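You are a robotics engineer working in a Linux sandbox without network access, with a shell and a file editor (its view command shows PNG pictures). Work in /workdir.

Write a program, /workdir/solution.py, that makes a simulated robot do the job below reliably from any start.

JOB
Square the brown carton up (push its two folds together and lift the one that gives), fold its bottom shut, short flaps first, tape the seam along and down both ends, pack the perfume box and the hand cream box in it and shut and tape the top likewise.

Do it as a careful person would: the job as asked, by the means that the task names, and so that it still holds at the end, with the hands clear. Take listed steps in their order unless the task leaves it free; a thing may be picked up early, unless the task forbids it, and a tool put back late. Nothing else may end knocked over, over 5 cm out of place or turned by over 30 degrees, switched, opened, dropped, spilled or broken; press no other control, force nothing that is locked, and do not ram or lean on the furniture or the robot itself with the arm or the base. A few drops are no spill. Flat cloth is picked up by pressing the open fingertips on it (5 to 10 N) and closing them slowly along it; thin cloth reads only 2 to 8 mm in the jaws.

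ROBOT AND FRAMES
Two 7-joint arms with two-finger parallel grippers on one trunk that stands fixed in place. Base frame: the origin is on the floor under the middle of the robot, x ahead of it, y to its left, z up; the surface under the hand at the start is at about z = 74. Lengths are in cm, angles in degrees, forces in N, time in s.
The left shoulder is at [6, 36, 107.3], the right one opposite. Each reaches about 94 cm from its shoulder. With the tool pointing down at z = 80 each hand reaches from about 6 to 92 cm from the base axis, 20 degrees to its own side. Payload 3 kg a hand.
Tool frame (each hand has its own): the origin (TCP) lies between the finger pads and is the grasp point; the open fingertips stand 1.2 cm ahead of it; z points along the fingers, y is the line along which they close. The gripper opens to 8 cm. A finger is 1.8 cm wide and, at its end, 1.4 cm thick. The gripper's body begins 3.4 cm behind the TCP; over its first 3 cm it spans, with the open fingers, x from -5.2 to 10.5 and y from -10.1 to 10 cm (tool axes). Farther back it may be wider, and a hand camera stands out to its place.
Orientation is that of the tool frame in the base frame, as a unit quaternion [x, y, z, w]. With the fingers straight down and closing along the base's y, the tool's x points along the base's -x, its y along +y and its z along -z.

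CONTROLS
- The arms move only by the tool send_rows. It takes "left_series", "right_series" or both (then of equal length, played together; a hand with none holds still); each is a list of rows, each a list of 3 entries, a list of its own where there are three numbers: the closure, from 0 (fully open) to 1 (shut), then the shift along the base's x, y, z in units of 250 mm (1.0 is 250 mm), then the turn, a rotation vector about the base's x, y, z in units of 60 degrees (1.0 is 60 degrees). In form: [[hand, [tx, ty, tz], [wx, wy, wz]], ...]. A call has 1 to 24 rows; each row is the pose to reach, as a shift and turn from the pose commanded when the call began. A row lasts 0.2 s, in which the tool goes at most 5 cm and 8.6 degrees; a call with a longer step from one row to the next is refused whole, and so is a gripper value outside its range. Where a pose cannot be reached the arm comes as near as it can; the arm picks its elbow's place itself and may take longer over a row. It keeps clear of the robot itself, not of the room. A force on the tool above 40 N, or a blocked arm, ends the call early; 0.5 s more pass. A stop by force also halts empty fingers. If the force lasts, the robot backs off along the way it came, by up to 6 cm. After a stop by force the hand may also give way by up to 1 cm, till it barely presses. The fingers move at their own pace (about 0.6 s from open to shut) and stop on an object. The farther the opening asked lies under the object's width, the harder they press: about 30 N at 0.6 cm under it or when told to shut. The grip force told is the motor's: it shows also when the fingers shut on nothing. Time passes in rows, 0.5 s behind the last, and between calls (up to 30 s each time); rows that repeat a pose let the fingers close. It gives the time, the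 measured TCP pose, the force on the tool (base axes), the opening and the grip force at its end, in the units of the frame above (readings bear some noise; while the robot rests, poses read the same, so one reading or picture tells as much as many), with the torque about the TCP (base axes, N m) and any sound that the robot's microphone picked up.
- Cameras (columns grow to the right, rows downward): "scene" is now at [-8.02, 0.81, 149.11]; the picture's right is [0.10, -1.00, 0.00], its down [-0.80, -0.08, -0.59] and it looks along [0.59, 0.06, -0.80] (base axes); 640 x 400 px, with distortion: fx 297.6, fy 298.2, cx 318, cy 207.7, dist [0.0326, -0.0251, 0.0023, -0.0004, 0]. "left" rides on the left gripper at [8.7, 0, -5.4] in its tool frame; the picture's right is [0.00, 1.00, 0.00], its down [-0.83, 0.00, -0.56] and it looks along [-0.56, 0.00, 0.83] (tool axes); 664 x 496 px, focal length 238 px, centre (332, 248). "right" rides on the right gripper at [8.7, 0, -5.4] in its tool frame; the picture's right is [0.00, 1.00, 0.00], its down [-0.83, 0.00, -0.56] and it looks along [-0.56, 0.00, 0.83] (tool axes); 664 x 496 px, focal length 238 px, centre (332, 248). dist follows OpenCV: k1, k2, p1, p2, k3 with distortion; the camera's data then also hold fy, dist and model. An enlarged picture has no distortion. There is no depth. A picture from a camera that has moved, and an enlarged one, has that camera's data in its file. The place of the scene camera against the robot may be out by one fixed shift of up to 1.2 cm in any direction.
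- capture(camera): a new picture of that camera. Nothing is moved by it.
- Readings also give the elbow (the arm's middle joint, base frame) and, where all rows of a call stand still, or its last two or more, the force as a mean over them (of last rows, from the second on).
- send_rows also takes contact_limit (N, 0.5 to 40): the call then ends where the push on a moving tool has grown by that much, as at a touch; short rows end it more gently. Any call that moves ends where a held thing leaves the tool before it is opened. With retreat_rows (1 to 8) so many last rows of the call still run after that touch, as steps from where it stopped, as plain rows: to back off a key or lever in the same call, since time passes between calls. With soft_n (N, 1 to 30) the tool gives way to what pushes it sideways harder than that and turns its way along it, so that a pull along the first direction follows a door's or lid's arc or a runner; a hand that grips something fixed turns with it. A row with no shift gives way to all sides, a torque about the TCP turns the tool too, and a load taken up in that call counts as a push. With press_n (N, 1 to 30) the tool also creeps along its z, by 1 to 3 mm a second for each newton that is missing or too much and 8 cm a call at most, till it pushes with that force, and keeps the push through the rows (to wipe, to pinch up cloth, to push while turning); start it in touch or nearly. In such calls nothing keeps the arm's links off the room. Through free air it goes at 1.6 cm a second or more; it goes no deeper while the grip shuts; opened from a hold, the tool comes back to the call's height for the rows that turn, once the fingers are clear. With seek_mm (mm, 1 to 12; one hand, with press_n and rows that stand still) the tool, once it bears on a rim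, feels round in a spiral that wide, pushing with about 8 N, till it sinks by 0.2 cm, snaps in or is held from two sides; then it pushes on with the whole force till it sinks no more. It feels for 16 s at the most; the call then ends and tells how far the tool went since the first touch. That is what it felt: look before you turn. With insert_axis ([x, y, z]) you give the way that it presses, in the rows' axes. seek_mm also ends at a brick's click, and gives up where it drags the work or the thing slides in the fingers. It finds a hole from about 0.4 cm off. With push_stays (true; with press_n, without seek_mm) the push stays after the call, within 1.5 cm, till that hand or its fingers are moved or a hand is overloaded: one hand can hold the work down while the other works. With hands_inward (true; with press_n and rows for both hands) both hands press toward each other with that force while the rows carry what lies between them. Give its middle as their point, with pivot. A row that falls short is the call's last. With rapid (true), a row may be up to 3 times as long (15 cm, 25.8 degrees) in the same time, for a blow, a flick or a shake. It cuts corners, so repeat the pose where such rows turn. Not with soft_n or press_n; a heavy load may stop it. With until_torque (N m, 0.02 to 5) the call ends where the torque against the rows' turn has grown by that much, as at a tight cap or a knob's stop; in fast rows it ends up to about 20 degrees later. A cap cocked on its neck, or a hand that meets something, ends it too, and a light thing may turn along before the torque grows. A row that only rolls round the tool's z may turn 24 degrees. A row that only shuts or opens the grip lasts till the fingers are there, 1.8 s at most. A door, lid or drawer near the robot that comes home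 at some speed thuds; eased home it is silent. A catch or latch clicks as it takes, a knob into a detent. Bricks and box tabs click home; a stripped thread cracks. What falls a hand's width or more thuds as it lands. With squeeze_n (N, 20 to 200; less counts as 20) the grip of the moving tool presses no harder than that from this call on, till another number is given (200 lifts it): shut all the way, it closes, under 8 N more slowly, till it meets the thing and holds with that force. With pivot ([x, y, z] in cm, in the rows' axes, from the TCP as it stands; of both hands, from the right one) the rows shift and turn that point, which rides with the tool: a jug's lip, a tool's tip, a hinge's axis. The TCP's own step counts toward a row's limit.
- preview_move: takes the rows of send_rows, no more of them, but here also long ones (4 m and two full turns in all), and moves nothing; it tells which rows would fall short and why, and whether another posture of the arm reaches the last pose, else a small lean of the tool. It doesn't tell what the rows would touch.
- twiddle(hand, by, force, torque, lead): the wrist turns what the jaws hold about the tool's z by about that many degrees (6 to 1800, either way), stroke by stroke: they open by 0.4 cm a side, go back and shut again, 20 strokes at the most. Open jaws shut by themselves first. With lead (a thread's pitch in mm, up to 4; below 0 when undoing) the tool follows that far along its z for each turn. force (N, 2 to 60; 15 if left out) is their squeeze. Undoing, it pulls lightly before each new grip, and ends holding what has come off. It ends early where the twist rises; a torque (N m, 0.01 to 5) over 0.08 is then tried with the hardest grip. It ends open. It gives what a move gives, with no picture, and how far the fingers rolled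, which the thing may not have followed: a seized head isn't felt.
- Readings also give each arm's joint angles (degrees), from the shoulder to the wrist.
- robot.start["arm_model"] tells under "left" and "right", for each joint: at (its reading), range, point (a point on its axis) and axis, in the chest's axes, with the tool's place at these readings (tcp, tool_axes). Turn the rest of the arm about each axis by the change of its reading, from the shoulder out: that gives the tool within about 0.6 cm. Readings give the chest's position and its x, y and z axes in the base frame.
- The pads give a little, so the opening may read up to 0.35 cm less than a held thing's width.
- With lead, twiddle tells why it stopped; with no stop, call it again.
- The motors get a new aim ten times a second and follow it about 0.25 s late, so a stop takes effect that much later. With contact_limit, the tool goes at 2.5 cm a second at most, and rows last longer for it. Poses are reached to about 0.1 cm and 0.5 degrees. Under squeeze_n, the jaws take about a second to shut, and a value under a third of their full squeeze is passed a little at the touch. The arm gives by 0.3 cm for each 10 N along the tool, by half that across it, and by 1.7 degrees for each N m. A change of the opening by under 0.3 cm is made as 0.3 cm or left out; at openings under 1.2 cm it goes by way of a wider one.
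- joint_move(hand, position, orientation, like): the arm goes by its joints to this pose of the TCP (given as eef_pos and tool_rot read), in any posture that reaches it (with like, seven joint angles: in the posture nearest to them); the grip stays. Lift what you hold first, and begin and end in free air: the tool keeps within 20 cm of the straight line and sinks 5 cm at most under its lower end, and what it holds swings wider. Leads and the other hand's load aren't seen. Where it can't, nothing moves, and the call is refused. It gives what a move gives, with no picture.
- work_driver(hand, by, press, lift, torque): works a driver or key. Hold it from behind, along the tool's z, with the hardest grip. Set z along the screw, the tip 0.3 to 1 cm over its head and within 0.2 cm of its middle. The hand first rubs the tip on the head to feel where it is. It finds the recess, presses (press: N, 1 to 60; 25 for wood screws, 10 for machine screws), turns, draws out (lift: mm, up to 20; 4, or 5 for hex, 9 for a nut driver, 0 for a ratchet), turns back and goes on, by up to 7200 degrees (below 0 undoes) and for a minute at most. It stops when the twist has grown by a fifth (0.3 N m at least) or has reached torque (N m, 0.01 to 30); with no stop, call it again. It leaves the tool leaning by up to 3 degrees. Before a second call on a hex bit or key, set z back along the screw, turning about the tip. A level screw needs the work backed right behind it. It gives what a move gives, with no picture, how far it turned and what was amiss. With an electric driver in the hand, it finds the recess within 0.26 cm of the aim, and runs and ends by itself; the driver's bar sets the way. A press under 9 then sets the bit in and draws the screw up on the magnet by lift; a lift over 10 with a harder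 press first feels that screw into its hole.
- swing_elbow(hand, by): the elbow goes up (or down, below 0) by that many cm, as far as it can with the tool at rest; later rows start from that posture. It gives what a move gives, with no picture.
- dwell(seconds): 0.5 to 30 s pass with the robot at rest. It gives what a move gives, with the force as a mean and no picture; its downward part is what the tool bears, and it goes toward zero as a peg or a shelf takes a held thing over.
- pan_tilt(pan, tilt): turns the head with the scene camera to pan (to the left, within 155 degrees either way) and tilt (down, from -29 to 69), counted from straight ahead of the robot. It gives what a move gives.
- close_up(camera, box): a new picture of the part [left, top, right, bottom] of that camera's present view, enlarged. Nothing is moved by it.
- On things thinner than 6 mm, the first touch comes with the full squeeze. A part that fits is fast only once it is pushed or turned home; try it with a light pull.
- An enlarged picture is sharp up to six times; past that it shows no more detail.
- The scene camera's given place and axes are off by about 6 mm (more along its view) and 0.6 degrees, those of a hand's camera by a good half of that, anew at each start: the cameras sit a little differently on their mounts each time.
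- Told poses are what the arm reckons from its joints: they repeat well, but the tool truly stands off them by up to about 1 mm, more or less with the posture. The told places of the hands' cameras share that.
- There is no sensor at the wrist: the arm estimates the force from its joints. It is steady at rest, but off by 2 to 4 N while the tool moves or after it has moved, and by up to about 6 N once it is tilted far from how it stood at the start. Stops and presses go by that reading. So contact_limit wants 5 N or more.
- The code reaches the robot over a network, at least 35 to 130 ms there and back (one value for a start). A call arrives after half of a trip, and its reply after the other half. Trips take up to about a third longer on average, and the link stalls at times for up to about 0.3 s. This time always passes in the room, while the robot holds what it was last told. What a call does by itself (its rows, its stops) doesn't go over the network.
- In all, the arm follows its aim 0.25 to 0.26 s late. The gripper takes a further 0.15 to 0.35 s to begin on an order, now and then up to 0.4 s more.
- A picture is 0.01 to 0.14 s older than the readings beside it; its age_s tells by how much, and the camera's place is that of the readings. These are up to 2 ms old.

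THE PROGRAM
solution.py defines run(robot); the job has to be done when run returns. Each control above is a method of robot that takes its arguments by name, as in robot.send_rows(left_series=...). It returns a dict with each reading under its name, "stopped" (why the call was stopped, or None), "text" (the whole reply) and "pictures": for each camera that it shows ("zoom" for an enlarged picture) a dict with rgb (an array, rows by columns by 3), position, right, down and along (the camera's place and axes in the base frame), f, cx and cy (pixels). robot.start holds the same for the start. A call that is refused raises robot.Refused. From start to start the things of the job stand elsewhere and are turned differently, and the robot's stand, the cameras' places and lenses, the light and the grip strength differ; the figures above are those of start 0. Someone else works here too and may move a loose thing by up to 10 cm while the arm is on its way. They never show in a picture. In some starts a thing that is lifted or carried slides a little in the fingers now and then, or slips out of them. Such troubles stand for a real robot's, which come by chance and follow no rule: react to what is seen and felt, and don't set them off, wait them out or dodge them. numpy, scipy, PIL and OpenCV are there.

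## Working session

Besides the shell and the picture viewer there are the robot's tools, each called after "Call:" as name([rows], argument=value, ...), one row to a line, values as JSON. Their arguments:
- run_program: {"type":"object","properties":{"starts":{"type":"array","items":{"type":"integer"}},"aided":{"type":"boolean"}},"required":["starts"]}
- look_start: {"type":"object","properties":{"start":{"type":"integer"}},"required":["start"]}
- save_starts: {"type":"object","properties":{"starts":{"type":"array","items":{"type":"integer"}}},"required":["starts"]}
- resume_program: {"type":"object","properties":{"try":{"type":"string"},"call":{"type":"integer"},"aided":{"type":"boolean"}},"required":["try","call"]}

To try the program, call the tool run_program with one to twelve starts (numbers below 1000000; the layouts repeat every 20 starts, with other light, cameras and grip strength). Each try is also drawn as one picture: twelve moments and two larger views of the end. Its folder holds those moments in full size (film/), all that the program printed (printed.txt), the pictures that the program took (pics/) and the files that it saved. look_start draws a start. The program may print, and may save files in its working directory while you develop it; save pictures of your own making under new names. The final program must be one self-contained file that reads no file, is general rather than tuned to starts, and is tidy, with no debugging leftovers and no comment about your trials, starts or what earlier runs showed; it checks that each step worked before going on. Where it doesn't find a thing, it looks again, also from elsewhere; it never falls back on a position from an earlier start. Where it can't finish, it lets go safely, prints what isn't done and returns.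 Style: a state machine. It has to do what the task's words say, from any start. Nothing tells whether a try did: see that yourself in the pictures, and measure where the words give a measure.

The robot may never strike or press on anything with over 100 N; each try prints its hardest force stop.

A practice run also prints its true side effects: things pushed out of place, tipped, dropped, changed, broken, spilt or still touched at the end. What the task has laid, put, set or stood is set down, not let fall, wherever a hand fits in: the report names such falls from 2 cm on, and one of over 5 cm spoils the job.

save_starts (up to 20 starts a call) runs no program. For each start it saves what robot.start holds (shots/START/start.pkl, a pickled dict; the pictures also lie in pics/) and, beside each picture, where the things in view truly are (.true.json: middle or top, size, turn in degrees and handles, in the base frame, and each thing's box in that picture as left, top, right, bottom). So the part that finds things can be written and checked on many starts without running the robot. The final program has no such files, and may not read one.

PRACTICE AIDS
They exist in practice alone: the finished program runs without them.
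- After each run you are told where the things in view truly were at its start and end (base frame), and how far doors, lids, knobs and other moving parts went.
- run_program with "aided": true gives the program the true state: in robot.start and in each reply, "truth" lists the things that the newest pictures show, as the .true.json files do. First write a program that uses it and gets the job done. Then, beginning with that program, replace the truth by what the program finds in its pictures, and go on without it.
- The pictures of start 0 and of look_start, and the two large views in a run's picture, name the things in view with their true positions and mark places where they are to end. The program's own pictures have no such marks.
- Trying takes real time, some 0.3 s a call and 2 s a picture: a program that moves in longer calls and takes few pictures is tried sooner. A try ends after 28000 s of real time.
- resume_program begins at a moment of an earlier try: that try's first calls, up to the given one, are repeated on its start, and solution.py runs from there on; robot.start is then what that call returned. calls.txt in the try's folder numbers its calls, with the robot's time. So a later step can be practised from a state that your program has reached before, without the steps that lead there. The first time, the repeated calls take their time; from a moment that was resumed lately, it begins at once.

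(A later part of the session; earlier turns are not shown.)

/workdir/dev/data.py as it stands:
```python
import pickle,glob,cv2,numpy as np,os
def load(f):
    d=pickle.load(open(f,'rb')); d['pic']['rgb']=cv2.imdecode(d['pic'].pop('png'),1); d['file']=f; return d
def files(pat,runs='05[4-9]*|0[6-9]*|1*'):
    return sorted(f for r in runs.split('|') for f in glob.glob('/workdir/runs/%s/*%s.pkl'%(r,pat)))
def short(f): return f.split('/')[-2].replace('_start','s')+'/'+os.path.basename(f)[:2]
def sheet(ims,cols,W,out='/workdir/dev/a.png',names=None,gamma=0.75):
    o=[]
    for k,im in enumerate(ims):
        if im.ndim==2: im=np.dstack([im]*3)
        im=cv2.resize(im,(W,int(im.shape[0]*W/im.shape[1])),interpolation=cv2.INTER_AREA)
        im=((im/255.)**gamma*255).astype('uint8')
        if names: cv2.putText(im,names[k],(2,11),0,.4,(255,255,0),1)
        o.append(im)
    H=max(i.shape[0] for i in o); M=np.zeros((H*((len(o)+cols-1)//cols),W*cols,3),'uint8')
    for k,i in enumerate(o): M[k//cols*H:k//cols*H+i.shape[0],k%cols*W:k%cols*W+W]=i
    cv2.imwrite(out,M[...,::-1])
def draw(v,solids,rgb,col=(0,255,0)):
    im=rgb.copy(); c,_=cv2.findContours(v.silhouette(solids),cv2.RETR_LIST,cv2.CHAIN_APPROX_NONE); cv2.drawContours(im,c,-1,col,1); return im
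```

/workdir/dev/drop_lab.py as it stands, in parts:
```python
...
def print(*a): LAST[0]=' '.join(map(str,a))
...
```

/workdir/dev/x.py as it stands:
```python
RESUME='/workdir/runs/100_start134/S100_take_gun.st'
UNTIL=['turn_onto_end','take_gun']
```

View /workdir/dev/a.png

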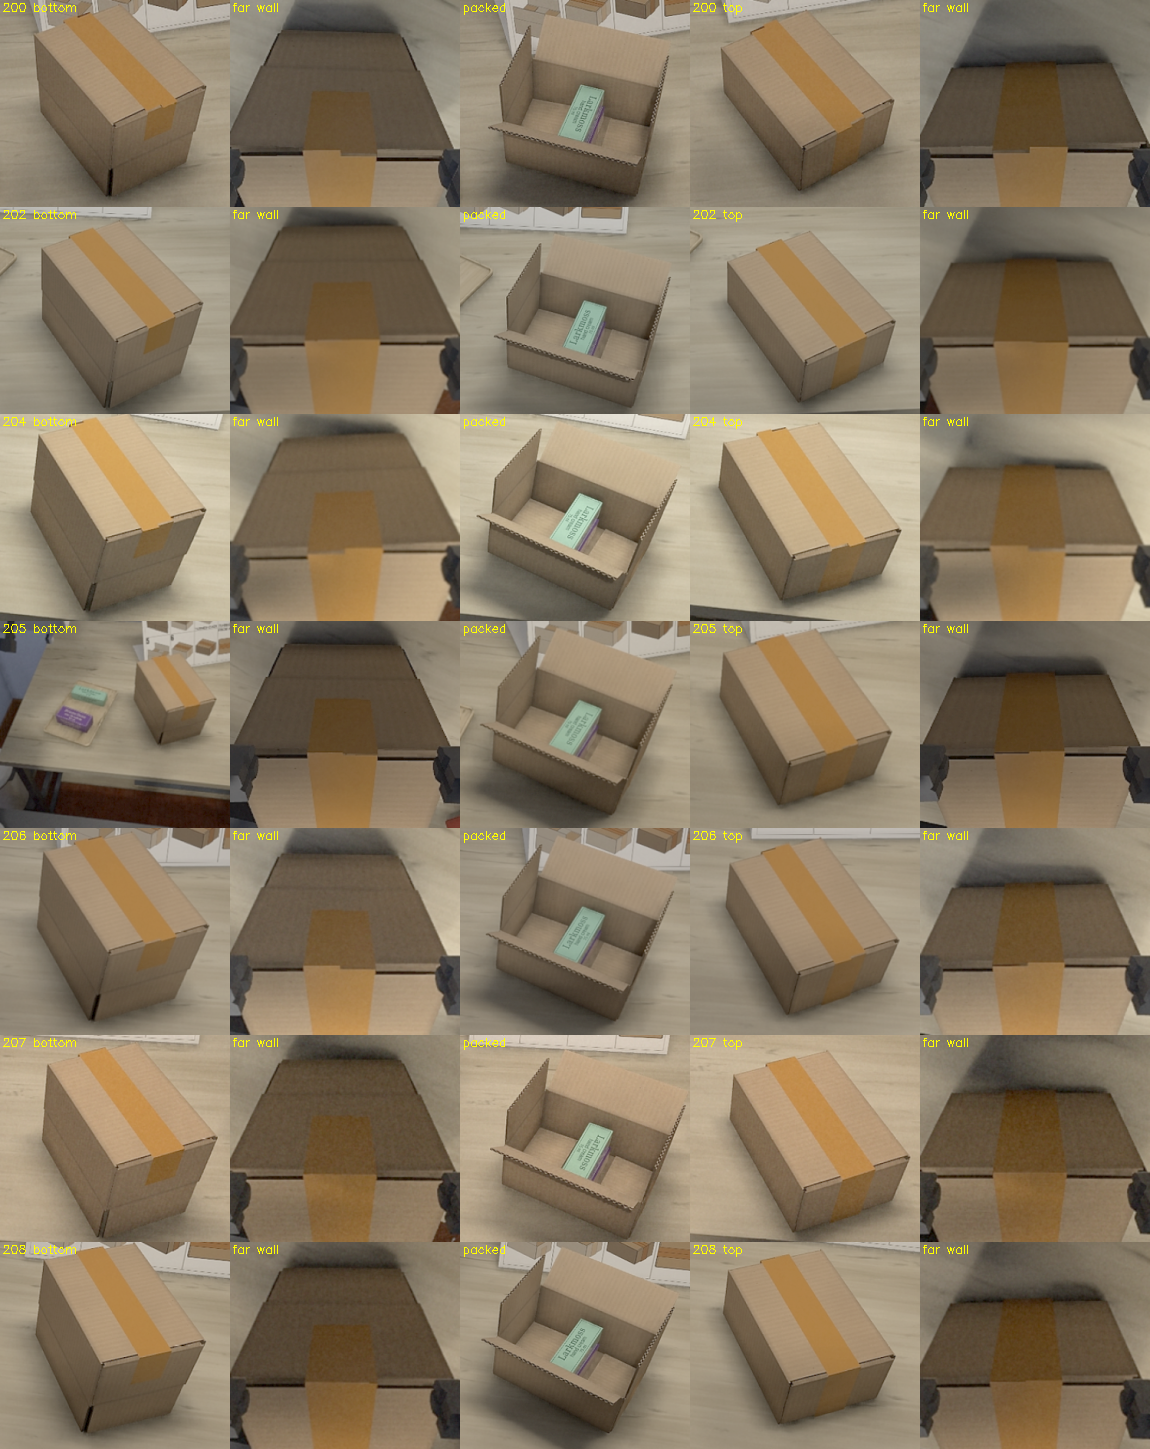

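Call:
run_program(starts=[209,210,211,212,213,214,218])

```text
start 209: the program ran to its end; ended at 715 s after 329 calls; force stops 0; side effects: none; picture: runs/116_start209/film.png
truly, at the start (base frame, cm): brown carton middle [50.8, -7.4, 74.2], turned -25.0 degrees; perfume box middle [58.0, 21.4, 76.4], turned 85.0 degrees; brown carton inside top [49.0, -11.3, 81.8], turned -25.0 degrees; hand cream box middle [46.0, 22.0, 76.2], turned 90.0 degrees; wooden tray middle [52.0, 21.7, 74.6], turned 177.0 degrees; brown carton left top flap middle [51.0, 1.5, 74.8], turned to 0.0 degrees (shut 90.0, open 0.0); brown carton front top flap middle [54.4, 0.4, 74.2], turned to 0.0 degrees (shut 90.0, open 0.0); brown carton back bottom flap middle [60.8, -21.6, 75.1], turned to 0.0 degrees (shut 90.0, open 0.0); brown carton back wall middle [64.4, -13.7, 75.1], turned to 178.0 degrees (shut 90.0, open 0.0); brown carton front bottom flap middle [47.1, -15.3, 74.2], turned to 0.0 degrees (shut 90.0, open 0.0); brown carton left wall middle [47.6, -6.0, 74.8], turned to 2.0 degrees (shut 90.0, open 0.0); brown carton left bottom flap middle [44.1, -13.5, 74.8], turned to 0.0 degrees (shut 90.0, open 0.0); brown carton back top flap middle [68.0, -5.9, 75.1], turned to 0.0 degrees (shut 90.0, open 0.0); red tape gun middle [54.2, -50.5, 76.9], turned -11.0 degrees
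truly, at the end (base frame, cm): brown carton middle [52.6, -6.0, 79.0], turned 25.0 degrees; red tape gun middle [54.7, -50.8, 76.9], turned -11.0 degrees; wooden tray middle [52.0, 21.7, 74.6], turned 177.0 degrees; brown carton left top flap middle [49.2, -16.2, 83.2], turned to 92.6 degrees (shut 90.0, open 0.0); brown carton back top flap middle [57.5, -16.5, 83.8], turned to 90.5 degrees (shut 90.0, open 0.0); brown carton left wall middle [45.8, -17.8, 79.0], turned to 90.4 degrees (shut 90.0, open 0.0); brown carton back wall middle [59.1, -20.0, 79.0], turned to 89.6 degrees (shut 90.0, open 0.0); brown carton front top flap middle [54.2, -9.5, 83.8], turned to 90.5 degrees (shut 90.0, open 0.0)
truly, parts that move: brown carton left top flap turns from 90 (shut) to 0 (open) degrees: 0 at the start, 0 to 154.6 on the way, 92.6 at the end; brown carton front top flap turns from 90 (shut) to 0 (open) degrees: 0 at the start, -94.5 to 90.5 on the way, 90.5 at the end; brown carton back bottom flap turns from 90 (shut) to 0 (open) degrees: 0 at the start, 0 to 90.5 on the way, 90.1 at the end; brown carton back wall turns from 90 (shut) to 0 (open) degrees: 178 at the start, 46 to 178 on the way, 89.6 at the end; brown carton front bottom flap turns from 90 (shut) to 0 (open) degrees: 0 at the start, 0 to 90.6 on the way, 90.1 at the end; brown carton left wall turns from 90 (shut) to 0 (open) degrees: 2 at the start, 2 to 134 on the way, 90.4 at the end; brown carton left bottom flap turns from 90 (shut) to 0 (open) degrees: 0 at the start, 0 to 155.5 on the way, 90.2 at the end; brown carton back top flap turns from 90 (shut) to 0 (open) degrees: 0 at the start, -94.4 to 90.5 on the way, 90.5 at the end
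The carton is packed and taped.

start 210: the program ran to its end; ended at 707 s after 330 calls; force stops 0; side effects: none; picture: runs/116_start210/film.png
truly, at the start (base frame, cm): brown carton middle [57.4, -11.1, 74.2], turned -77.0 degrees; perfume box middle [54.9, 22.0, 76.4], turned -129.0 degrees; brown carton inside top [53.3, -12.1, 81.8], turned -77.0 degrees; hand cream box middle [64.5, 14.9, 76.2], turned -124.0 degrees; wooden tray middle [59.7, 18.4, 74.6], turned -37.0 degrees; brown carton back bottom flap middle [52.5, -27.7, 75.1], turned to 0.0 degrees (shut 90.0, open 0.0); brown carton front bottom flap middle [49.0, -13.1, 74.2], turned to 0.0 degrees (shut 90.0, open 0.0); brown carton left bottom flap middle [48.6, -9.6, 74.8], turned to 0.0 degrees (shut 90.0, open 0.0); brown carton back wall middle [60.9, -25.7, 75.1], turned to 178.0 degrees (shut 90.0, open 0.0); brown carton left wall middle [56.6, -7.7, 74.8], turned to 2.0 degrees (shut 90.0, open 0.0); brown carton back top flap middle [69.3, -23.7, 75.1], turned to 0.0 degrees (shut 90.0, open 0.0); brown carton front top flap middle [65.8, -9.2, 74.2], turned to 0.0 degrees (shut 90.0, open 0.0); brown carton left top flap middle [64.6, -5.8, 74.8], turned to 0.0 degrees (shut 90.0, open 0.0); red tape gun middle [59.5, -46.2, 76.9], turned -12.0 degrees
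truly, at the end (base frame, cm): brown carton middle [52.7, -5.8, 79.0], turned 25.0 degrees; red tape gun middle [59.8, -46.4, 76.9], turned -12.0 degrees; brown carton left top flap middle [49.3, -16.0, 83.1], turned to 94.0 degrees (shut 90.0, open 0.0); wooden tray middle [59.7, 18.4, 74.6], turned -37.0 degrees; brown carton back top flap middle [57.6, -16.3, 83.8], turned to 90.5 degrees (shut 90.0, open 0.0); brown carton left wall middle [45.8, -17.6, 79.0], turned to 90.0 degrees (shut 90.0, open 0.0); brown carton back wall middle [59.2, -19.7, 79.0], turned to 90.0 degrees (shut 90.0, open 0.0); brown carton front top flap middle [54.3, -9.3, 83.8], turned to 90.5 degrees (shut 90.0, open 0.0)
truly, parts that move: brown carton back bottom flap turns from 90 (shut) to 0 (open) degrees: 0 at the start, 0 to 90.6 on the way, 90.1 at the end; brown carton front bottom flap turns from 90 (shut) to 0 (open) degrees: 0 at the start, 0 to 90.6 on the way, 90.1 at the end; brown carton left bottom flap turns from 90 (shut) to 0 (open) degrees: 0 at the start, 0 to 155.9 on the way, 90.4 at the end; brown carton back wall turns from 90 (shut) to 0 (open) degrees: 178 at the start, 46.9 to 178 on the way, 90 at the end; brown carton left wall turns from 90 (shut) to 0 (open) degrees: 2 at the start, 2 to 133.1 on the way, 90 at the end; brown carton back top flap turns from 90 (shut) to 0 (open) degrees: 0 at the start, -94.2 to 90.6 on the way, 90.5 at the end; brown carton front top flap turns from 90 (shut) to 0 (open) degrees: 0 at the start, -93.7 to 90.5 on the way, 90.5 at the end; brown carton left top flap turns from 90 (shut) to 0 (open) degrees: 0 at the start, 0 to 157.2 on the way, 94 at the end
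the cut was not heard
The carton is packed and taped.

start 211: the program ran to its end; ended at 704 s after 323 calls; force stops 0; side effects: none; picture: runs/116_start211/film.png
truly, at the start (base frame, cm): brown carton middle [64.0, -9.4, 74.2], turned -70.0 degrees; perfume box middle [64.1, 25.5, 76.4], turned 136.0 degrees; brown carton inside top [60.1, -10.9, 81.8], turned -70.0 degrees; hand cream box middle [56.2, 16.5, 76.2], turned 141.0 degrees; wooden tray middle [60.2, 21.0, 74.6], turned -131.0 degrees; brown carton back bottom flap middle [61.2, -26.4, 75.1], turned to 0.0 degrees (shut 90.0, open 0.0); brown carton front bottom flap middle [55.9, -12.4, 74.2], turned to 0.0 degrees (shut 90.0, open 0.0); brown carton left bottom flap middle [55.1, -9.0, 74.8], turned to 0.0 degrees (shut 90.0, open 0.0); brown carton back wall middle [69.3, -23.4, 75.1], turned to 178.0 degrees (shut 90.0, open 0.0); brown carton left wall middle [62.8, -6.1, 74.8], turned to 2.0 degrees (shut 90.0, open 0.0); brown carton back top flap middle [77.4, -20.4, 75.1], turned to 0.0 degrees (shut 90.0, open 0.0); brown carton front top flap middle [72.1, -6.4, 74.2], turned to 0.0 degrees (shut 90.0, open 0.0); brown carton left top flap middle [70.5, -3.2, 74.8], turned to 0.0 degrees (shut 90.0, open 0.0); red tape gun middle [60.3, -48.2, 76.9], turned -23.0 degrees
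truly, at the end (base frame, cm): brown carton middle [52.1, -8.2, 79.0], turned 26.0 degrees; brown carton left top flap middle [48.6, -18.5, 83.1], turned to 94.9 degrees (shut 90.0, open 0.0); brown carton back top flap middle [56.6, -18.8, 83.8], turned to 90.4 degrees (shut 90.0, open 0.0); red tape gun middle [60.8, -48.4, 76.9], turned -23.0 degrees; wooden tray middle [60.2, 21.0, 74.6], turned -131.0 degrees; brown carton left wall middle [45.1, -20.1, 79.0], turned to 92.1 degrees (shut 90.0, open 0.0); brown carton back wall middle [58.3, -22.3, 79.0], turned to 87.9 degrees (shut 90.0, open 0.0); brown carton front top flap middle [53.8, -11.6, 83.8], turned to 90.4 degrees (shut 90.0, open 0.0)
truly, parts that move: brown carton back bottom flap turns from 90 (shut) to 0 (open) degrees: 0 at the start, 0 to 90.4 on the way, 90 at the end; brown carton front bottom flap turns from 90 (shut) to 0 (open) degrees: 0 at the start, 0 to 90.4 on the way, 90 at the end; brown carton left bottom flap turns from 90 (shut) to 0 (open) degrees: 0 at the start, 0 to 155.8 on the way, 90.4 at the end; brown carton back wall turns from 90 (shut) to 0 (open) degrees: 178 at the start, 45 to 178 on the way, 87.9 at the end; brown carton left wall turns from 90 (shut) to 0 (open) degrees: 2 at the start, 2 to 135 on the way, 92.1 at the end; brown carton back top flap turns from 90 (shut) to 0 (open) degrees: 0 at the start, -93.8 to 90.5 on the way, 90.4 at the end; brown carton front top flap turns from 90 (shut) to 0 (open) degrees: 0 at the start, -94 to 90.4 on the way, 90.4 at the end; brown carton left top flap turns from 90 (shut) to 0 (open) degrees: 0 at the start, 0 to 158.5 on the way, 94.9 at the end
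The carton is packed and taped.

start 212: the program ran to its end; ended at 711 s after 322 calls; force stops 0; side effects: none; picture: runs/116_start212/film.png
truly, at the start (base frame, cm): brown carton middle [63.9, -15.5, 74.2], turned -69.0 degrees; perfume box middle [58.6, 21.3, 76.4], turned 164.0 degrees; brown carton inside top [59.9, -17.0, 81.8], turned -69.0 degrees; hand cream box middle [55.8, 9.6, 76.2], turned 169.0 degrees; brown carton back bottom flap middle [61.1, -32.6, 75.1], turned to 0.0 degrees (shut 90.0, open 0.0); brown carton front bottom flap middle [55.8, -18.5, 74.2], turned to 0.0 degrees (shut 90.0, open 0.0); brown carton left bottom flap middle [54.9, -15.1, 74.8], turned to 0.0 degrees (shut 90.0, open 0.0); wooden tray middle [57.2, 15.5, 74.6], turned -103.0 degrees; brown carton back wall middle [69.2, -29.5, 75.1], turned to 178.0 degrees (shut 90.0, open 0.0); brown carton left wall middle [62.6, -12.2, 74.8], turned to 2.0 degrees (shut 90.0, open 0.0); red tape gun middle [58.6, -55.5, 76.9], turned 8.0 degrees; brown carton back top flap middle [77.2, -26.5, 75.1], turned to 0.0 degrees (shut 90.0, open 0.0); brown carton front top flap middle [72.0, -12.5, 74.2], turned to 0.0 degrees (shut 90.0, open 0.0); brown carton left top flap middle [70.4, -9.3, 74.8], turned to 0.0 degrees (shut 90.0, open 0.0)
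truly, at the end (base frame, cm): brown carton middle [52.1, -8.0, 79.0], turned 26.0 degrees; brown carton left top flap middle [49.0, -18.0, 83.1], turned to 94.6 degrees (shut 90.0, open 0.0); red tape gun middle [59.5, -56.1, 76.9], turned 8.0 degrees; brown carton back top flap middle [57.6, -18.2, 83.8], turned to 90.3 degrees (shut 90.0, open 0.0); wooden tray middle [57.2, 15.5, 74.6], turned -103.0 degrees; brown carton left wall middle [45.6, -19.8, 79.0], turned to 88.3 degrees (shut 90.0, open 0.0); brown carton back wall middle [59.2, -21.6, 79.0], turned to 91.7 degrees (shut 90.0, open 0.0); brown carton front top flap middle [53.8, -11.5, 83.8], turned to 90.4 degrees (shut 90.0, open 0.0)
truly, parts that move: brown carton back bottom flap turns from 90 (shut) to 0 (open) degrees: 0 at the start, 0 to 90.5 on the way, 90 at the end; brown carton front bottom flap turns from 90 (shut) to 0 (open) degrees: 0 at the start, 0 to 90.4 on the way, 90 at the end; brown carton left bottom flap turns from 90 (shut) to 0 (open) degrees: 0 at the start, 0 to 155.6 on the way, 90.3 at the end; brown carton back wall turns from 90 (shut) to 0 (open) degrees: 178 at the start, 45.9 to 178 on the way, 91.7 at the end; brown carton left wall turns from 90 (shut) to 0 (open) degrees: 2 at the start, 2 to 134.1 on the way, 88.3 at the end; brown carton back top flap turns from 90 (shut) to 0 (open) degrees: 0 at the start, -94.7 to 90.4 on the way, 90.3 at the end; brown carton front top flap turns from 90 (shut) to 0 (open) degrees: 0 at the start, -94.6 to 90.5 on the way, 90.4 at the end; brown carton left top flap turns from 90 (shut) to 0 (open) degrees: 0 at the start, 0 to 157.9 on the way, 94.6 at the end
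The carton is packed and taped.

start 213: the program ran to its end; ended at 835 s after 368 calls; force stops 0; side effects: none; picture: runs/116_start213/film.png
truly, at the start (base frame, cm): brown carton middle [50.5, -13.5, 74.2], turned -90.0 degrees; perfume box middle [50.3, 12.7, 76.4], turned -65.0 degrees; brown carton inside top [46.2, -13.5, 81.8], turned -90.0 degrees; hand cream box middle [60.9, 18.1, 76.2], turned -61.0 degrees; brown carton back wall middle [50.5, -28.5, 75.1], turned to 178.0 degrees (shut 90.0, open 0.0); brown carton back bottom flap middle [41.8, -28.5, 75.1], turned to 0.0 degrees (shut 90.0, open 0.0); wooden tray middle [55.6, 15.4, 74.6], turned 27.0 degrees; brown carton back top flap middle [59.1, -28.5, 75.1], turned to 0.0 degrees (shut 90.0, open 0.0); brown carton front bottom flap middle [41.8, -13.5, 74.2], turned to 0.0 degrees (shut 90.0, open 0.0); brown carton left wall middle [50.5, -10.0, 74.8], turned to 2.0 degrees (shut 90.0, open 0.0); brown carton left bottom flap middle [42.2, -10.0, 74.8], turned to 0.0 degrees (shut 90.0, open 0.0); brown carton front top flap middle [59.1, -13.5, 74.2], turned to 0.0 degrees (shut 90.0, open 0.0); brown carton left top flap middle [58.7, -10.0, 74.8], turned to 0.0 degrees (shut 90.0, open 0.0); red tape gun middle [52.6, -52.0, 76.9], turned 0.0 degrees
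truly, at the end (base frame, cm): brown carton middle [52.4, -8.1, 79.0], turned 25.0 degrees; red tape gun middle [53.1, -51.2, 76.9], turned -1.0 degrees; brown carton left top flap middle [49.0, -18.1, 83.1], turned to 94.3 degrees (shut 90.0, open 0.0); brown carton back top flap middle [57.4, -18.5, 83.8], turned to 90.5 degrees (shut 90.0, open 0.0); wooden tray middle [55.6, 15.4, 74.6], turned 27.0 degrees; brown carton left wall middle [45.6, -19.8, 79.0], turned to 89.4 degrees (shut 90.0, open 0.0); brown carton back wall middle [59.1, -21.9, 79.0], turned to 90.6 degrees (shut 90.0, open 0.0); brown carton front top flap middle [54.0, -11.5, 83.8], turned to 90.5 degrees (shut 90.0, open 0.0)
truly, parts that move: brown carton back wall turns from 90 (shut) to 0 (open) degrees: 178 at the start, 47.2 to 178 on the way, 90.6 at the end; brown carton back bottom flap turns from 90 (shut) to 0 (open) degrees: 0 at the start, 0 to 90.6 on the way, 90 at the end; brown carton back top flap turns from 90 (shut) to 0 (open) degrees: 0 at the start, -94.4 to 90.5 on the way, 90.5 at the end; brown carton front bottom flap turns from 90 (shut) to 0 (open) degrees: 0 at the start, 0 to 90.6 on the way, 90 at the end; brown carton left wall turns from 90 (shut) to 0 (open) degrees: 2 at the start, 2 to 132.8 on the way, 89.4 at the end; brown carton left bottom flap turns from 90 (shut) to 0 (open) degrees: 0 at the start, 0 to 156.8 on the way, 90.9 at the end; brown carton front top flap turns from 90 (shut) to 0 (open) degrees: 0 at the start, -93.4 to 90.6 on the way, 90.5 at the end; brown carton left top flap turns from 90 (shut) to 0 (open) degrees: 0 at the start, 0 to 157.4 on the way, 94.3 at the end
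tape: the tape gun has slid in the fingers
The carton is packed and taped.

start 214: the program ran to its end; ended at 878 s after 415 calls; force stops 0; side effects: none; picture: runs/116_start214/film.png
truly, at the start (base frame, cm): brown carton middle [52.1, -13.4, 74.2], turned -84.0 degrees; perfume box middle [64.6, 18.6, 76.4], turned 124.0 degrees; brown carton inside top [48.0, -13.9, 81.8], turned -84.0 degrees; hand cream box middle [55.0, 11.4, 76.2], turned 129.0 degrees; brown carton back wall middle [53.8, -28.3, 75.1], turned to 178.0 degrees (shut 90.0, open 0.0); brown carton back bottom flap middle [45.3, -29.3, 75.1], turned to 0.0 degrees (shut 90.0, open 0.0); brown carton back top flap middle [62.4, -27.4, 75.1], turned to 0.0 degrees (shut 90.0, open 0.0); red tape gun middle [52.8, -47.2, 76.9], turned 16.0 degrees; brown carton front bottom flap middle [43.6, -14.4, 74.2], turned to 0.0 degrees (shut 90.0, open 0.0); brown carton left wall middle [51.7, -10.0, 74.8], turned to 2.0 degrees (shut 90.0, open 0.0); brown carton front top flap middle [60.7, -12.5, 74.2], turned to 0.0 degrees (shut 90.0, open 0.0); wooden tray middle [59.8, 15.0, 74.6], turned -143.0 degrees; brown carton left bottom flap middle [43.6, -10.9, 74.8], turned to 0.0 degrees (shut 90.0, open 0.0); brown carton left top flap middle [59.9, -9.0, 74.8], turned to 0.0 degrees (shut 90.0, open 0.0); carton leaflet middle [90.8, -23.7, 87.3], turned -85.0 degrees
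truly, at the end (base frame, cm): brown carton middle [52.4, -8.1, 79.0], turned 25.0 degrees; red tape gun middle [53.6, -46.8, 76.9], turned 16.0 degrees; brown carton left top flap middle [49.3, -18.0, 83.1], turned to 94.8 degrees (shut 90.0, open 0.0); brown carton back top flap middle [58.0, -18.3, 83.8], turned to 90.3 degrees (shut 90.0, open 0.0); brown carton left wall middle [45.9, -19.8, 79.0], turned to 87.5 degrees (shut 90.0, open 0.0); wooden tray middle [59.8, 15.0, 74.6], turned -143.0 degrees; brown carton back wall middle [59.6, -21.7, 79.0], turned to 92.5 degrees (shut 90.0, open 0.0); brown carton front top flap middle [54.1, -11.6, 83.8], turned to 90.4 degrees (shut 90.0, open 0.0)
truly, parts that move: brown carton back wall turns from 90 (shut) to 0 (open) degrees: 178 at the start, 47 to 178 on the way, 92.5 at the end; brown carton back bottom flap turns from 90 (shut) to 0 (open) degrees: 0 at the start, 0 to 90.6 on the way, 90 at the end; brown carton back top flap turns from 90 (shut) to 0 (open) degrees: 0 at the start, -94.5 to 90.4 on the way, 90.3 at the end; brown carton front bottom flap turns from 90 (shut) to 0 (open) degrees: 0 at the start, 0 to 90.6 on the way, 90 at the end; brown carton left wall turns from 90 (shut) to 0 (open) degrees: 2 at the start, 2 to 133 on the way, 87.5 at the end; brown carton front top flap turns from 90 (shut) to 0 (open) degrees: 0 at the start, -94.1 to 90.4 on the way, 90.4 at the end; brown carton left bottom flap turns from 90 (shut) to 0 (open) degrees: 0 at the start, 0 to 155.3 on the way, 90.1 at the end; brown carton left top flap turns from 90 (shut) to 0 (open) degrees: 0 at the start, 0 to 158.1 on the way, 94.8 at the end
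take_gun: stopped in row 12 (right hand): the held thing left the tool; the commanded pose is now the measured one
take_gun: stopped in row 10 (right hand): the held thing left the tool; the commanded pose is now the measured one
the cut was not heard
The carton is packed and taped.

start 218: the program ran to its end; ended at 730 s after 327 calls; force stops 0; side effects: none; picture: runs/116_start218/film.png
truly, at the start (base frame, cm): perfume box middle [52.4, 25.9, 76.4], turned -126.0 degrees; brown carton inside top [40.0, -15.6, 81.8], turned -107.0 degrees; hand cream box middle [62.4, 19.3, 76.2], turned -121.0 degrees; brown carton back wall middle [39.6, -31.1, 75.1], turned to 178.0 degrees (shut 90.0, open 0.0); brown carton back top flap middle [47.9, -33.7, 75.1], turned to 0.0 degrees (shut 90.0, open 0.0); brown carton front top flap middle [52.3, -19.4, 74.2], turned to 0.0 degrees (shut 90.0, open 0.0); brown carton back bottom flap middle [31.4, -28.6, 75.1], turned to 0.0 degrees (shut 90.0, open 0.0); brown carton left wall middle [45.1, -13.4, 74.8], turned to 2.0 degrees (shut 90.0, open 0.0); brown carton left top flap middle [53.0, -15.9, 74.8], turned to 0.0 degrees (shut 90.0, open 0.0); brown carton front bottom flap middle [35.8, -14.2, 74.2], turned to 0.0 degrees (shut 90.0, open 0.0); brown carton left bottom flap middle [37.2, -11.0, 74.8], turned to 0.0 degrees (shut 90.0, open 0.0); wooden tray middle [57.4, 22.6, 74.6], turned -34.0 degrees; red tape gun middle [45.5, -54.6, 76.9], turned -17.0 degrees; carton leaflet middle [85.5, -28.8, 87.3], turned -88.0 degrees
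truly, at the end (base frame, cm): brown carton middle [51.8, -6.3, 79.0], turned 26.0 degrees; red tape gun middle [46.5, -54.9, 76.9], turned -17.0 degrees; wooden tray middle [57.4, 22.6, 74.6], turned -34.0 degrees; brown carton left top flap middle [48.6, -16.4, 83.2], turned to 92.8 degrees (shut 90.0, open 0.0); brown carton back top flap middle [57.0, -16.6, 83.8], turned to 90.5 degrees (shut 90.0, open 0.0); brown carton left wall middle [45.2, -18.1, 79.0], turned to 89.1 degrees (shut 90.0, open 0.0); brown carton back wall middle [58.7, -20.1, 79.0], turned to 90.9 degrees (shut 90.0, open 0.0); brown carton front top flap middle [53.5, -9.8, 83.8], turned to 90.5 degrees (shut 90.0, open 0.0)
truly, parts that move: brown carton back wall turns from 90 (shut) to 0 (open) degrees: 178 at the start, 48.4 to 178 on the way, 90.9 at the end; brown carton back top flap turns from 90 (shut) to 0 (open) degrees: 0 at the start, -94.4 to 90.6 on the way, 90.5 at the end; brown carton front top flap turns from 90 (shut) to 0 (open) degrees: 0 at the start, -93.3 to 90.5 on the way, 90.5 at the end; brown carton back bottom flap turns from 90 (shut) to 0 (open) degrees: 0 at the start, 0 to 90.5 on the way, 90 at the end; brown carton left wall turns from 90 (shut) to 0 (open) degrees: 2 at the start, 2 to 131.6 on the way, 89.1 at the end; brown carton left top flap turns from 90 (shut) to 0 (open) degrees: 0 at the start, 0 to 153.1 on the way, 92.8 at the end; brown carton front bottom flap turns from 90 (shut) to 0 (open) degrees: 0 at the start, 0 to 90.5 on the way, 90 at the end; brown carton left bottom flap turns from 90 (shut) to 0 (open) degrees: 0 at the start, 0 to 155.3 on the way, 90.2 at the end
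the cut was not heard
The carton is packed and taped.
```

```bash
cd /workdir; python3 dev/proof.py '116_*'; grep -n "def cut" -A28 solution.py
```

```text
209 ['188_right.png', '373_right.png'] 281_zoom.png
210 ['189_right.png', '374_right.png'] 282_zoom.png
211 ['178_right.png', '366_right.png'] 274_zoom.png
212 ['178_right.png', '366_right.png'] 272_zoom.png
213 ['177_right.png', '415_right.png'] 271_zoom.png
214 ['272_right.png', '461_right.png'] 365_zoom.png
218 ['178_right.png', '371_right.png'] 271_zoom.png
1150:    def cut(self):
1151-        """Tilt the gun until its blade meets the wall and the tape snaps."""
1152-        self.arms.heard('snap')
1153-        tilts = ((146, 0.7), (139, 0.85), (134, 0.9), (130, 0.9), (126, 0.9), (122, 0.8), (135, 1.7), (128, 1.8))
1154-        for angle, deeper in tilts:
1155-            self.roll((self.wall - deeper, -5.5, angle))
1156-            if self.arms.heard('snap'):
1157-                break
1158-        else:
1159-            print('the cut was not heard')
1160-        self.roll((self.NEAR + 2.5, -5.5, 125), step=1)
1161-
1162-    def go_aside(self):
1163-        pose = self.pose(self.NEAR + 2.5, -5.5, 125).by(12 * self.carton.across)
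1164-        self.arms.move('right', [pose, pose.by(4 * (self.carton.across - self.carton.along))])
1165-
1166-    def withdraw(self):
1167-        """Bring the gun out to the carton's right side from wherever its work was broken off."""
1168-        pose, carton = self.arms.aim['right'], self.carton
1169-        along, across, height = (roller_place(pose) - carton.at(z=self.top)) @ turn(Z, carton.yaw)
1170-        if across < 12:
1171-            free = pose.by(2 * carton.along + 1.5 * Z) if along > 9 else pose.up(max(0, 6.5 + self.slide - height))
1172-            aside = free.by(max(0, -6 - along) * carton.along + (15 - across) * carton.across)
1173-            self.arms.move('right', [free, aside], step=1.5)
1174-
1175-
1176-# ---------------------------------------------------------------- the job
1177-
1178-class Job:
```

View /workdir/dev/a.png

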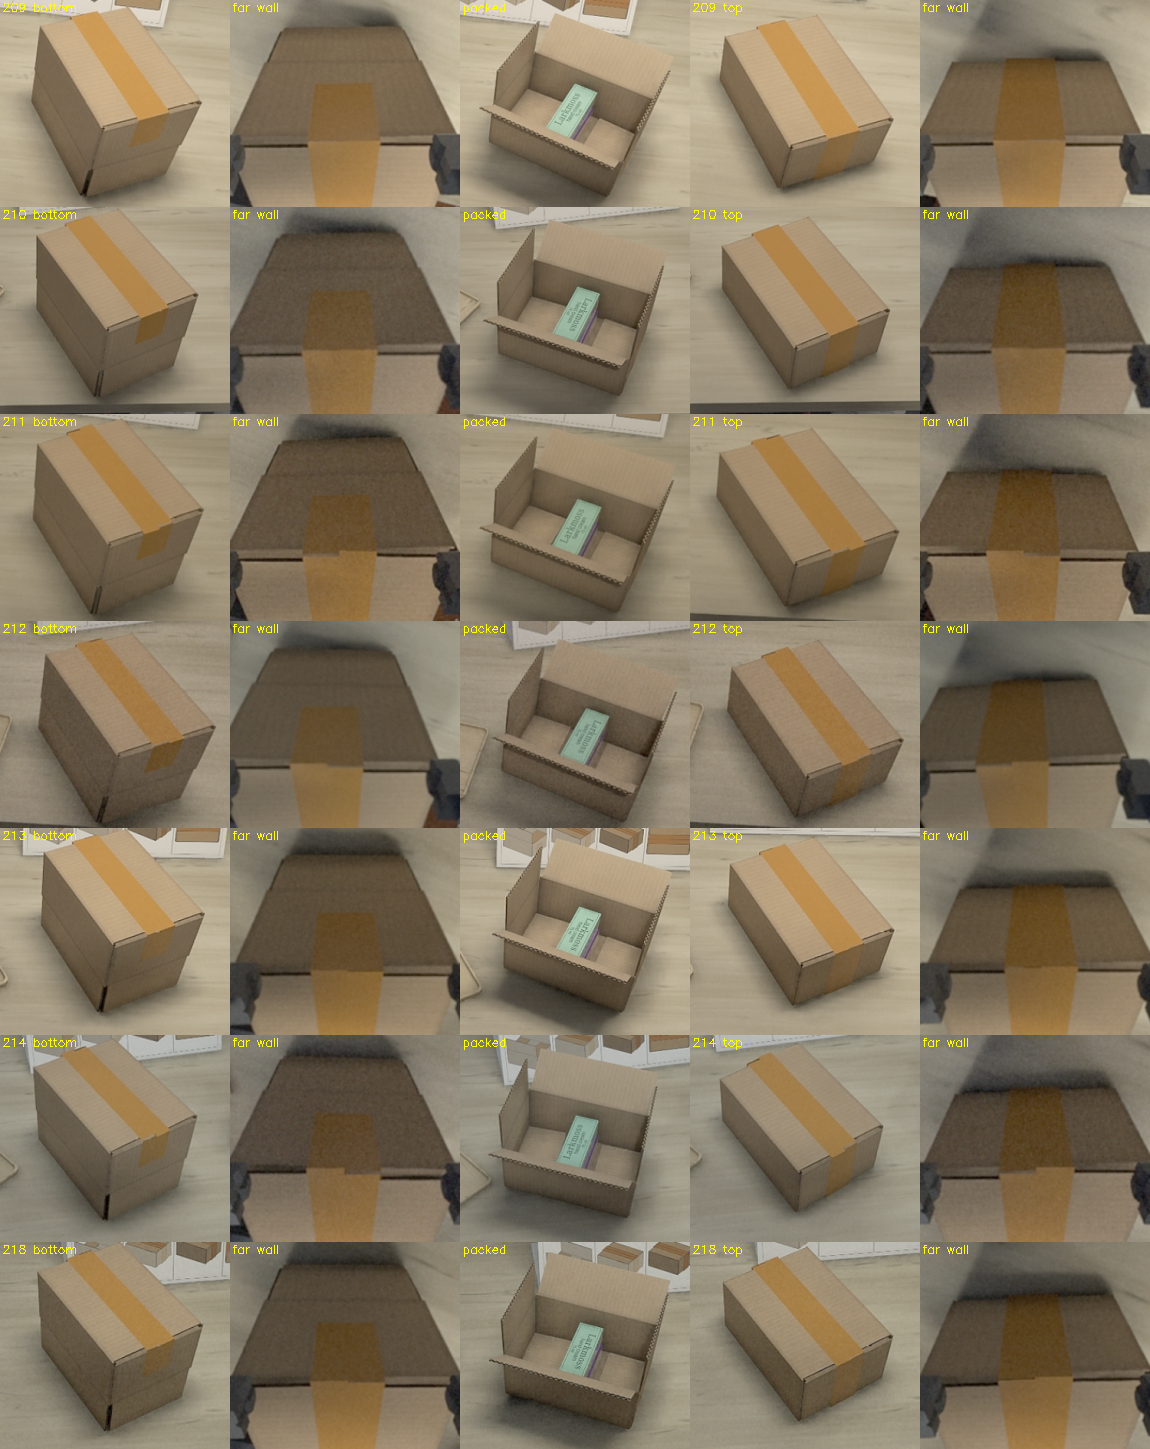

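```bash
cd /workdir; grep -l "cut was not heard" runs/*/printed.txt | tr '\n' ' '; echo; grep -n "def heard" -A10 solution.py; grep -n "sounds" solution.py; sed -n 1050,1149p solution.py
```

```text
runs/086_start12/printed.txt runs/100_start134/printed.txt runs/116_start210/printed.txt runs/116_start214/printed.txt runs/116_start218/printed.txt 
202:    def heard(self, sound):
203-        """Whether this sound came since the last time of asking."""
204-        sounds, self.sounds = self.sounds, ''
205-        return sound in sounds
206-
207-    def play(self, paths, step=4.5, hold=0, jolts=0, **options):
208-        """Move the hands together through their lists of poses; True if a touch ended the move.
209-
210-        So many jolts are forgiven: the move goes on from the row in which it was stopped.
211-        """
212-        rows = {hand: [self.aim[hand]] for hand in paths}
178:        self.sounds = ''
199:        self.sounds += ' '.join(line for line in self.reply['text'].split('\n') if 'heard' in line)
204:        sounds, self.sounds = self.sounds, ''
205:        return sound in sounds

def by_far_edge(view, spot, top):
    """The shut carton's spot, shifted to where the view shows its lit top ending at the far wall."""
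    shifts = np.arange(-1.6, 1.6, 0.05)
    lines = np.array([[spot.at(shift - HALF_LENGTH, across, top) for across in np.linspace(-1.5, 1.5, 13)]
                      for shift in shifts])
    light = np.nan_to_num(view.sample(view.light, lines)).mean(1)
    return spot.moved(shifts[2 + np.argmax(light[4:] - light[:-4])])


def seam_points(spot, top):
    return placed([block(np.linspace(-10, 10, 21), (-0.5, 0, 0.5), [top - TABLE])], spot)[0]


def tail_points(spot, top, end):
    """Points that the tape must cover on the near (1) or the far (-1) wall."""
    return placed([block([end * HALF_LENGTH], (-0.5, 0, 0.5), top - TABLE - np.linspace(1.3, 5.3, 11))], spot)[0]


# ---------------------------------------------------------------- taping

class Roller:
    """Leads the gun's roller round the carton.

    A way is (along the seam from its middle, height over the top, angle of the gun's nose).
    On the walls a hard push levers the jaws apart, so they act as a spring: there the roller
    is sent ever deeper into the wall to keep its push up.
    """

    NEAR = HALF_LENGTH + GUN_ROLLER_RADIUS
    FAR = -NEAR
    TOP = GUN_ROLLER_RADIUS

    def __init__(self, arms, carton, top):
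        self.arms, self.carton, self.top = arms, carton, top
        self.slide = 0.0        # how much farther the gun stands out of the hand than planned
        self.wall = self.NEAR   # where the near wall is felt

    def pose(self, along, height, angle):
        pose = roller_pose(self.carton, along, self.top + height, angle)
        return pose.by(self.slide * pose.R[:, 0])

    def roll(self, *ways, step=0.5):
        self.arms.move('right', [self.pose(*way) for way in ways], step=step, hold=2)

    def lag(self):
        """How far the roller is held back from its aim, along the seam."""
        return (roller_place(self.arms.pose('right')) - roller_place(self.arms.aim['right'])) @ self.carton.along

    def go_behind(self):
        """Carry the gun round the carton's far corner and behind its far wall, well over the table."""
        def beside(along, across):
            return self.pose(self.FAR - along, TABLE + 11 - self.top, 100).by(across * self.carton.across)
        self.arms.move('right', [beside(-1.5, 15), beside(0, 12.5), beside(1.6, 10.5), beside(2.2, 0)])

    def feel(self, level, reach, step):
        """Lower the roller toward a level face. If it stops, that tells how far the gun has slid in the fingers."""
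        met = self.arms.touch('right', -Z, reach, step)
        if met:
            self.slide = roller_place(self.arms.pose('right'))[2] - level - GUN_ROLLER_RADIUS
        return met

    def check_grip(self):
        """Held as planned, the roller gets to just over the table without meeting it."""
        self.roll((self.FAR - 1.3, TABLE + 11 - self.top, 90))
        if self.feel(TABLE, 9.4, 0.2) and self.slide > 1:
            raise Trouble('the tape gun has slid in the fingers')

    def climb_far_wall(self):
        """The gun stays upright, or its frame would meet the top edge. Prying the jaws briskly adds to the push."""
        far = self.FAR
        self.roll((far - 1, -8.1, 90))
        free = self.lag()
        self.roll((far + 0.6, -8.1, 86), (far + 1.4, -8.1, 86))
        if free - self.lag() < 0.2:
            raise Trouble('the roller did not meet the far wall')
        self.roll((far + 1.5, -7.0, 86), (far + 3.8, -1.8, 86), step=1.5)
        self.roll((far + 2.2, -0.5, 90), (far + 1.3, 1.0, 94), (far + 1.0, 2.8, 98), (far + 3.2, 2.8, 98))

    def start_seam(self):
        if not self.feel(self.top, 2.7, 0.08):
            raise Trouble('the roller did not meet the seam')
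        self.roll((self.FAR + 3.2, self.TOP - 0.12, 98), (-5, self.TOP - 0.12, 98))
        if self.lag() < -0.6:
            raise Trouble('the roller is caught on the seam')

    def finish_seam(self):
        self.roll((0, self.TOP - 0.17, 108), (5, self.TOP - 0.25, 120), (9, self.TOP - 0.3, 130), step=1)

    def descend_near_wall(self):
        near, top = self.NEAR, self.TOP
        self.roll((near - 1.6, top - 0.3, 140), (near - 0.8, top - 0.25, 145), (near + 0.6, top - 0.5, 150),
                  (near + 1.5, -0.5, 155), (near + 1.5, -1.7, 158))
        free, opening = self.lag(), self.arms.opening('right')
        for self.wall in np.arange(near + 0.5, near - 2, -0.25):
            self.roll((self.wall, -1.7, 158), step=0.25)
            if self.lag() - free > 0.24 or self.arms.opening('right') - opening > 0.06:
                return self.roll((self.wall - 0.35, -5.5, 158), step=0.4)
        raise Trouble('the roller did not meet the near wall')
```

```bash
cd /workdir; for r in 086_start12 100_start134; do echo == $r; grep -n -B22 -A6 "cut was not heard" runs/$r/log.txt | cut -c1-230; done; cat dev/mk.sh; cat dev/build.sh
```

```text
== 086_start12
== 100_start134
#!/bin/bash
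# mk.sh RUN_start STATEFILE LAB "python settings"
{ echo "RESUME='/workdir/runs/$1/$2.st'"; echo "$4"; [ -n "$3" ] && cat /workdir/dev/$3.py; } > /workdir/dev/x.py; bash /workdir/dev/build.sh /workdir/dev/x.py
# build.sh [final | EXTRA_FILE]
cd /workdir/dev/src; F="10_base.py 20_vision.py 30_poses.py 35_eyes.py 38_roller.py 40_job.py"
if [ "$1" = final ]; then cat $F > /workdir/solution.py; else cat $F dev_tail.py $1 > /workdir/solution.py; fi; python3 -m py_compile /workdir/solution.py
```

```bash
cd /workdir; python3 - <<'EOF'
import glob,re
for d in sorted(glob.glob('runs/11[456]_*')):
    L=[l.split() for l in open(d+'/calls.txt') if l[0].isdigit()]
    # runs of send_rows longer than 15 that end with a capture: the taping
    out=[];i=0
    while i<len(L):
        j=i
        while j<len(L) and L[j][3]=='send_rows': j+=1
        if j-i>=25 and j<len(L): 
            ts=[float(l[1]) for l in L[i:j]]; dt=[round(b-a,1) for a,b in zip(ts,ts[1:])]
            out.append((L[i][0],L[j-1][0],dt[-18:]))
        i=j+1
    print(d[-3:]); 
    if d[-3:] in('210','214','218','209','212'):
        for o in out: print('   ',o)
EOF
```

```text
201
203
215
216
217
219
200
202
204
205
206
207
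208
209
    ('103', '138', [5.4, 1.4, 2.9, 2.0, 2.4, 5.4, 2.9, 1.8, 1.2, 1.2, 1.1, 1.2, 3.0, 2.8, 1.9, 1.8, 1.4, 1.6])
    ('275', '309', [2.2, 5.3, 1.4, 2.9, 2.0, 2.4, 6.1, 2.8, 1.8, 1.1, 1.2, 1.2, 2.9, 2.8, 2.0, 1.8, 1.3, 1.6])
210
    ('97', '138', [2.7, 1.8, 1.1, 1.2, 1.2, 1.1, 1.2, 2.9, 2.8, 2.0, 1.7, 1.6, 1.6, 1.5, 2.4, 1.9, 2.0, 1.6])
    ('275', '310', [2.0, 5.4, 1.4, 2.3, 1.9, 2.4, 5.4, 2.8, 1.8, 1.1, 1.2, 1.1, 3.0, 2.8, 2.0, 1.8, 1.4, 1.6])
211
212
    ('94', '128', [3.0, 2.7, 5.4, 1.4, 2.2, 2.0, 2.4, 5.4, 2.8, 1.8, 1.2, 1.2, 2.9, 2.8, 2.0, 1.8, 1.4, 1.6])
    ('266', '301', [2.8, 5.4, 1.4, 2.3, 2.0, 2.4, 5.4, 2.8, 1.8, 1.2, 1.1, 1.2, 3.0, 2.8, 2.0, 1.8, 1.4, 1.7])
213
214
    ('175', '216', [3.0, 1.9, 1.2, 1.2, 1.2, 1.2, 1.2, 3.0, 2.8, 2.1, 1.8, 1.6, 1.6, 1.6, 2.6, 2.0, 2.0, 1.7])
    ('355', '394', [2.0, 2.4, 5.4, 3.0, 1.8, 1.2, 1.2, 1.2, 1.3, 1.2, 1.2, 1.2, 3.0, 2.8, 2.0, 1.8, 1.7, 1.6])
218
    ('94', '128', [2.1, 5.4, 1.5, 2.4, 2.0, 2.5, 5.5, 3.1, 1.8, 1.3, 1.2, 1.2, 3.1, 2.8, 2.1, 1.8, 1.5, 1.6])
    ('265', '307', [1.9, 1.2, 1.3, 1.2, 1.3, 1.2, 1.3, 3.0, 2.9, 2.0, 1.9, 1.6, 1.7, 1.6, 2.5, 2.0, 2.3, 1.6])
```

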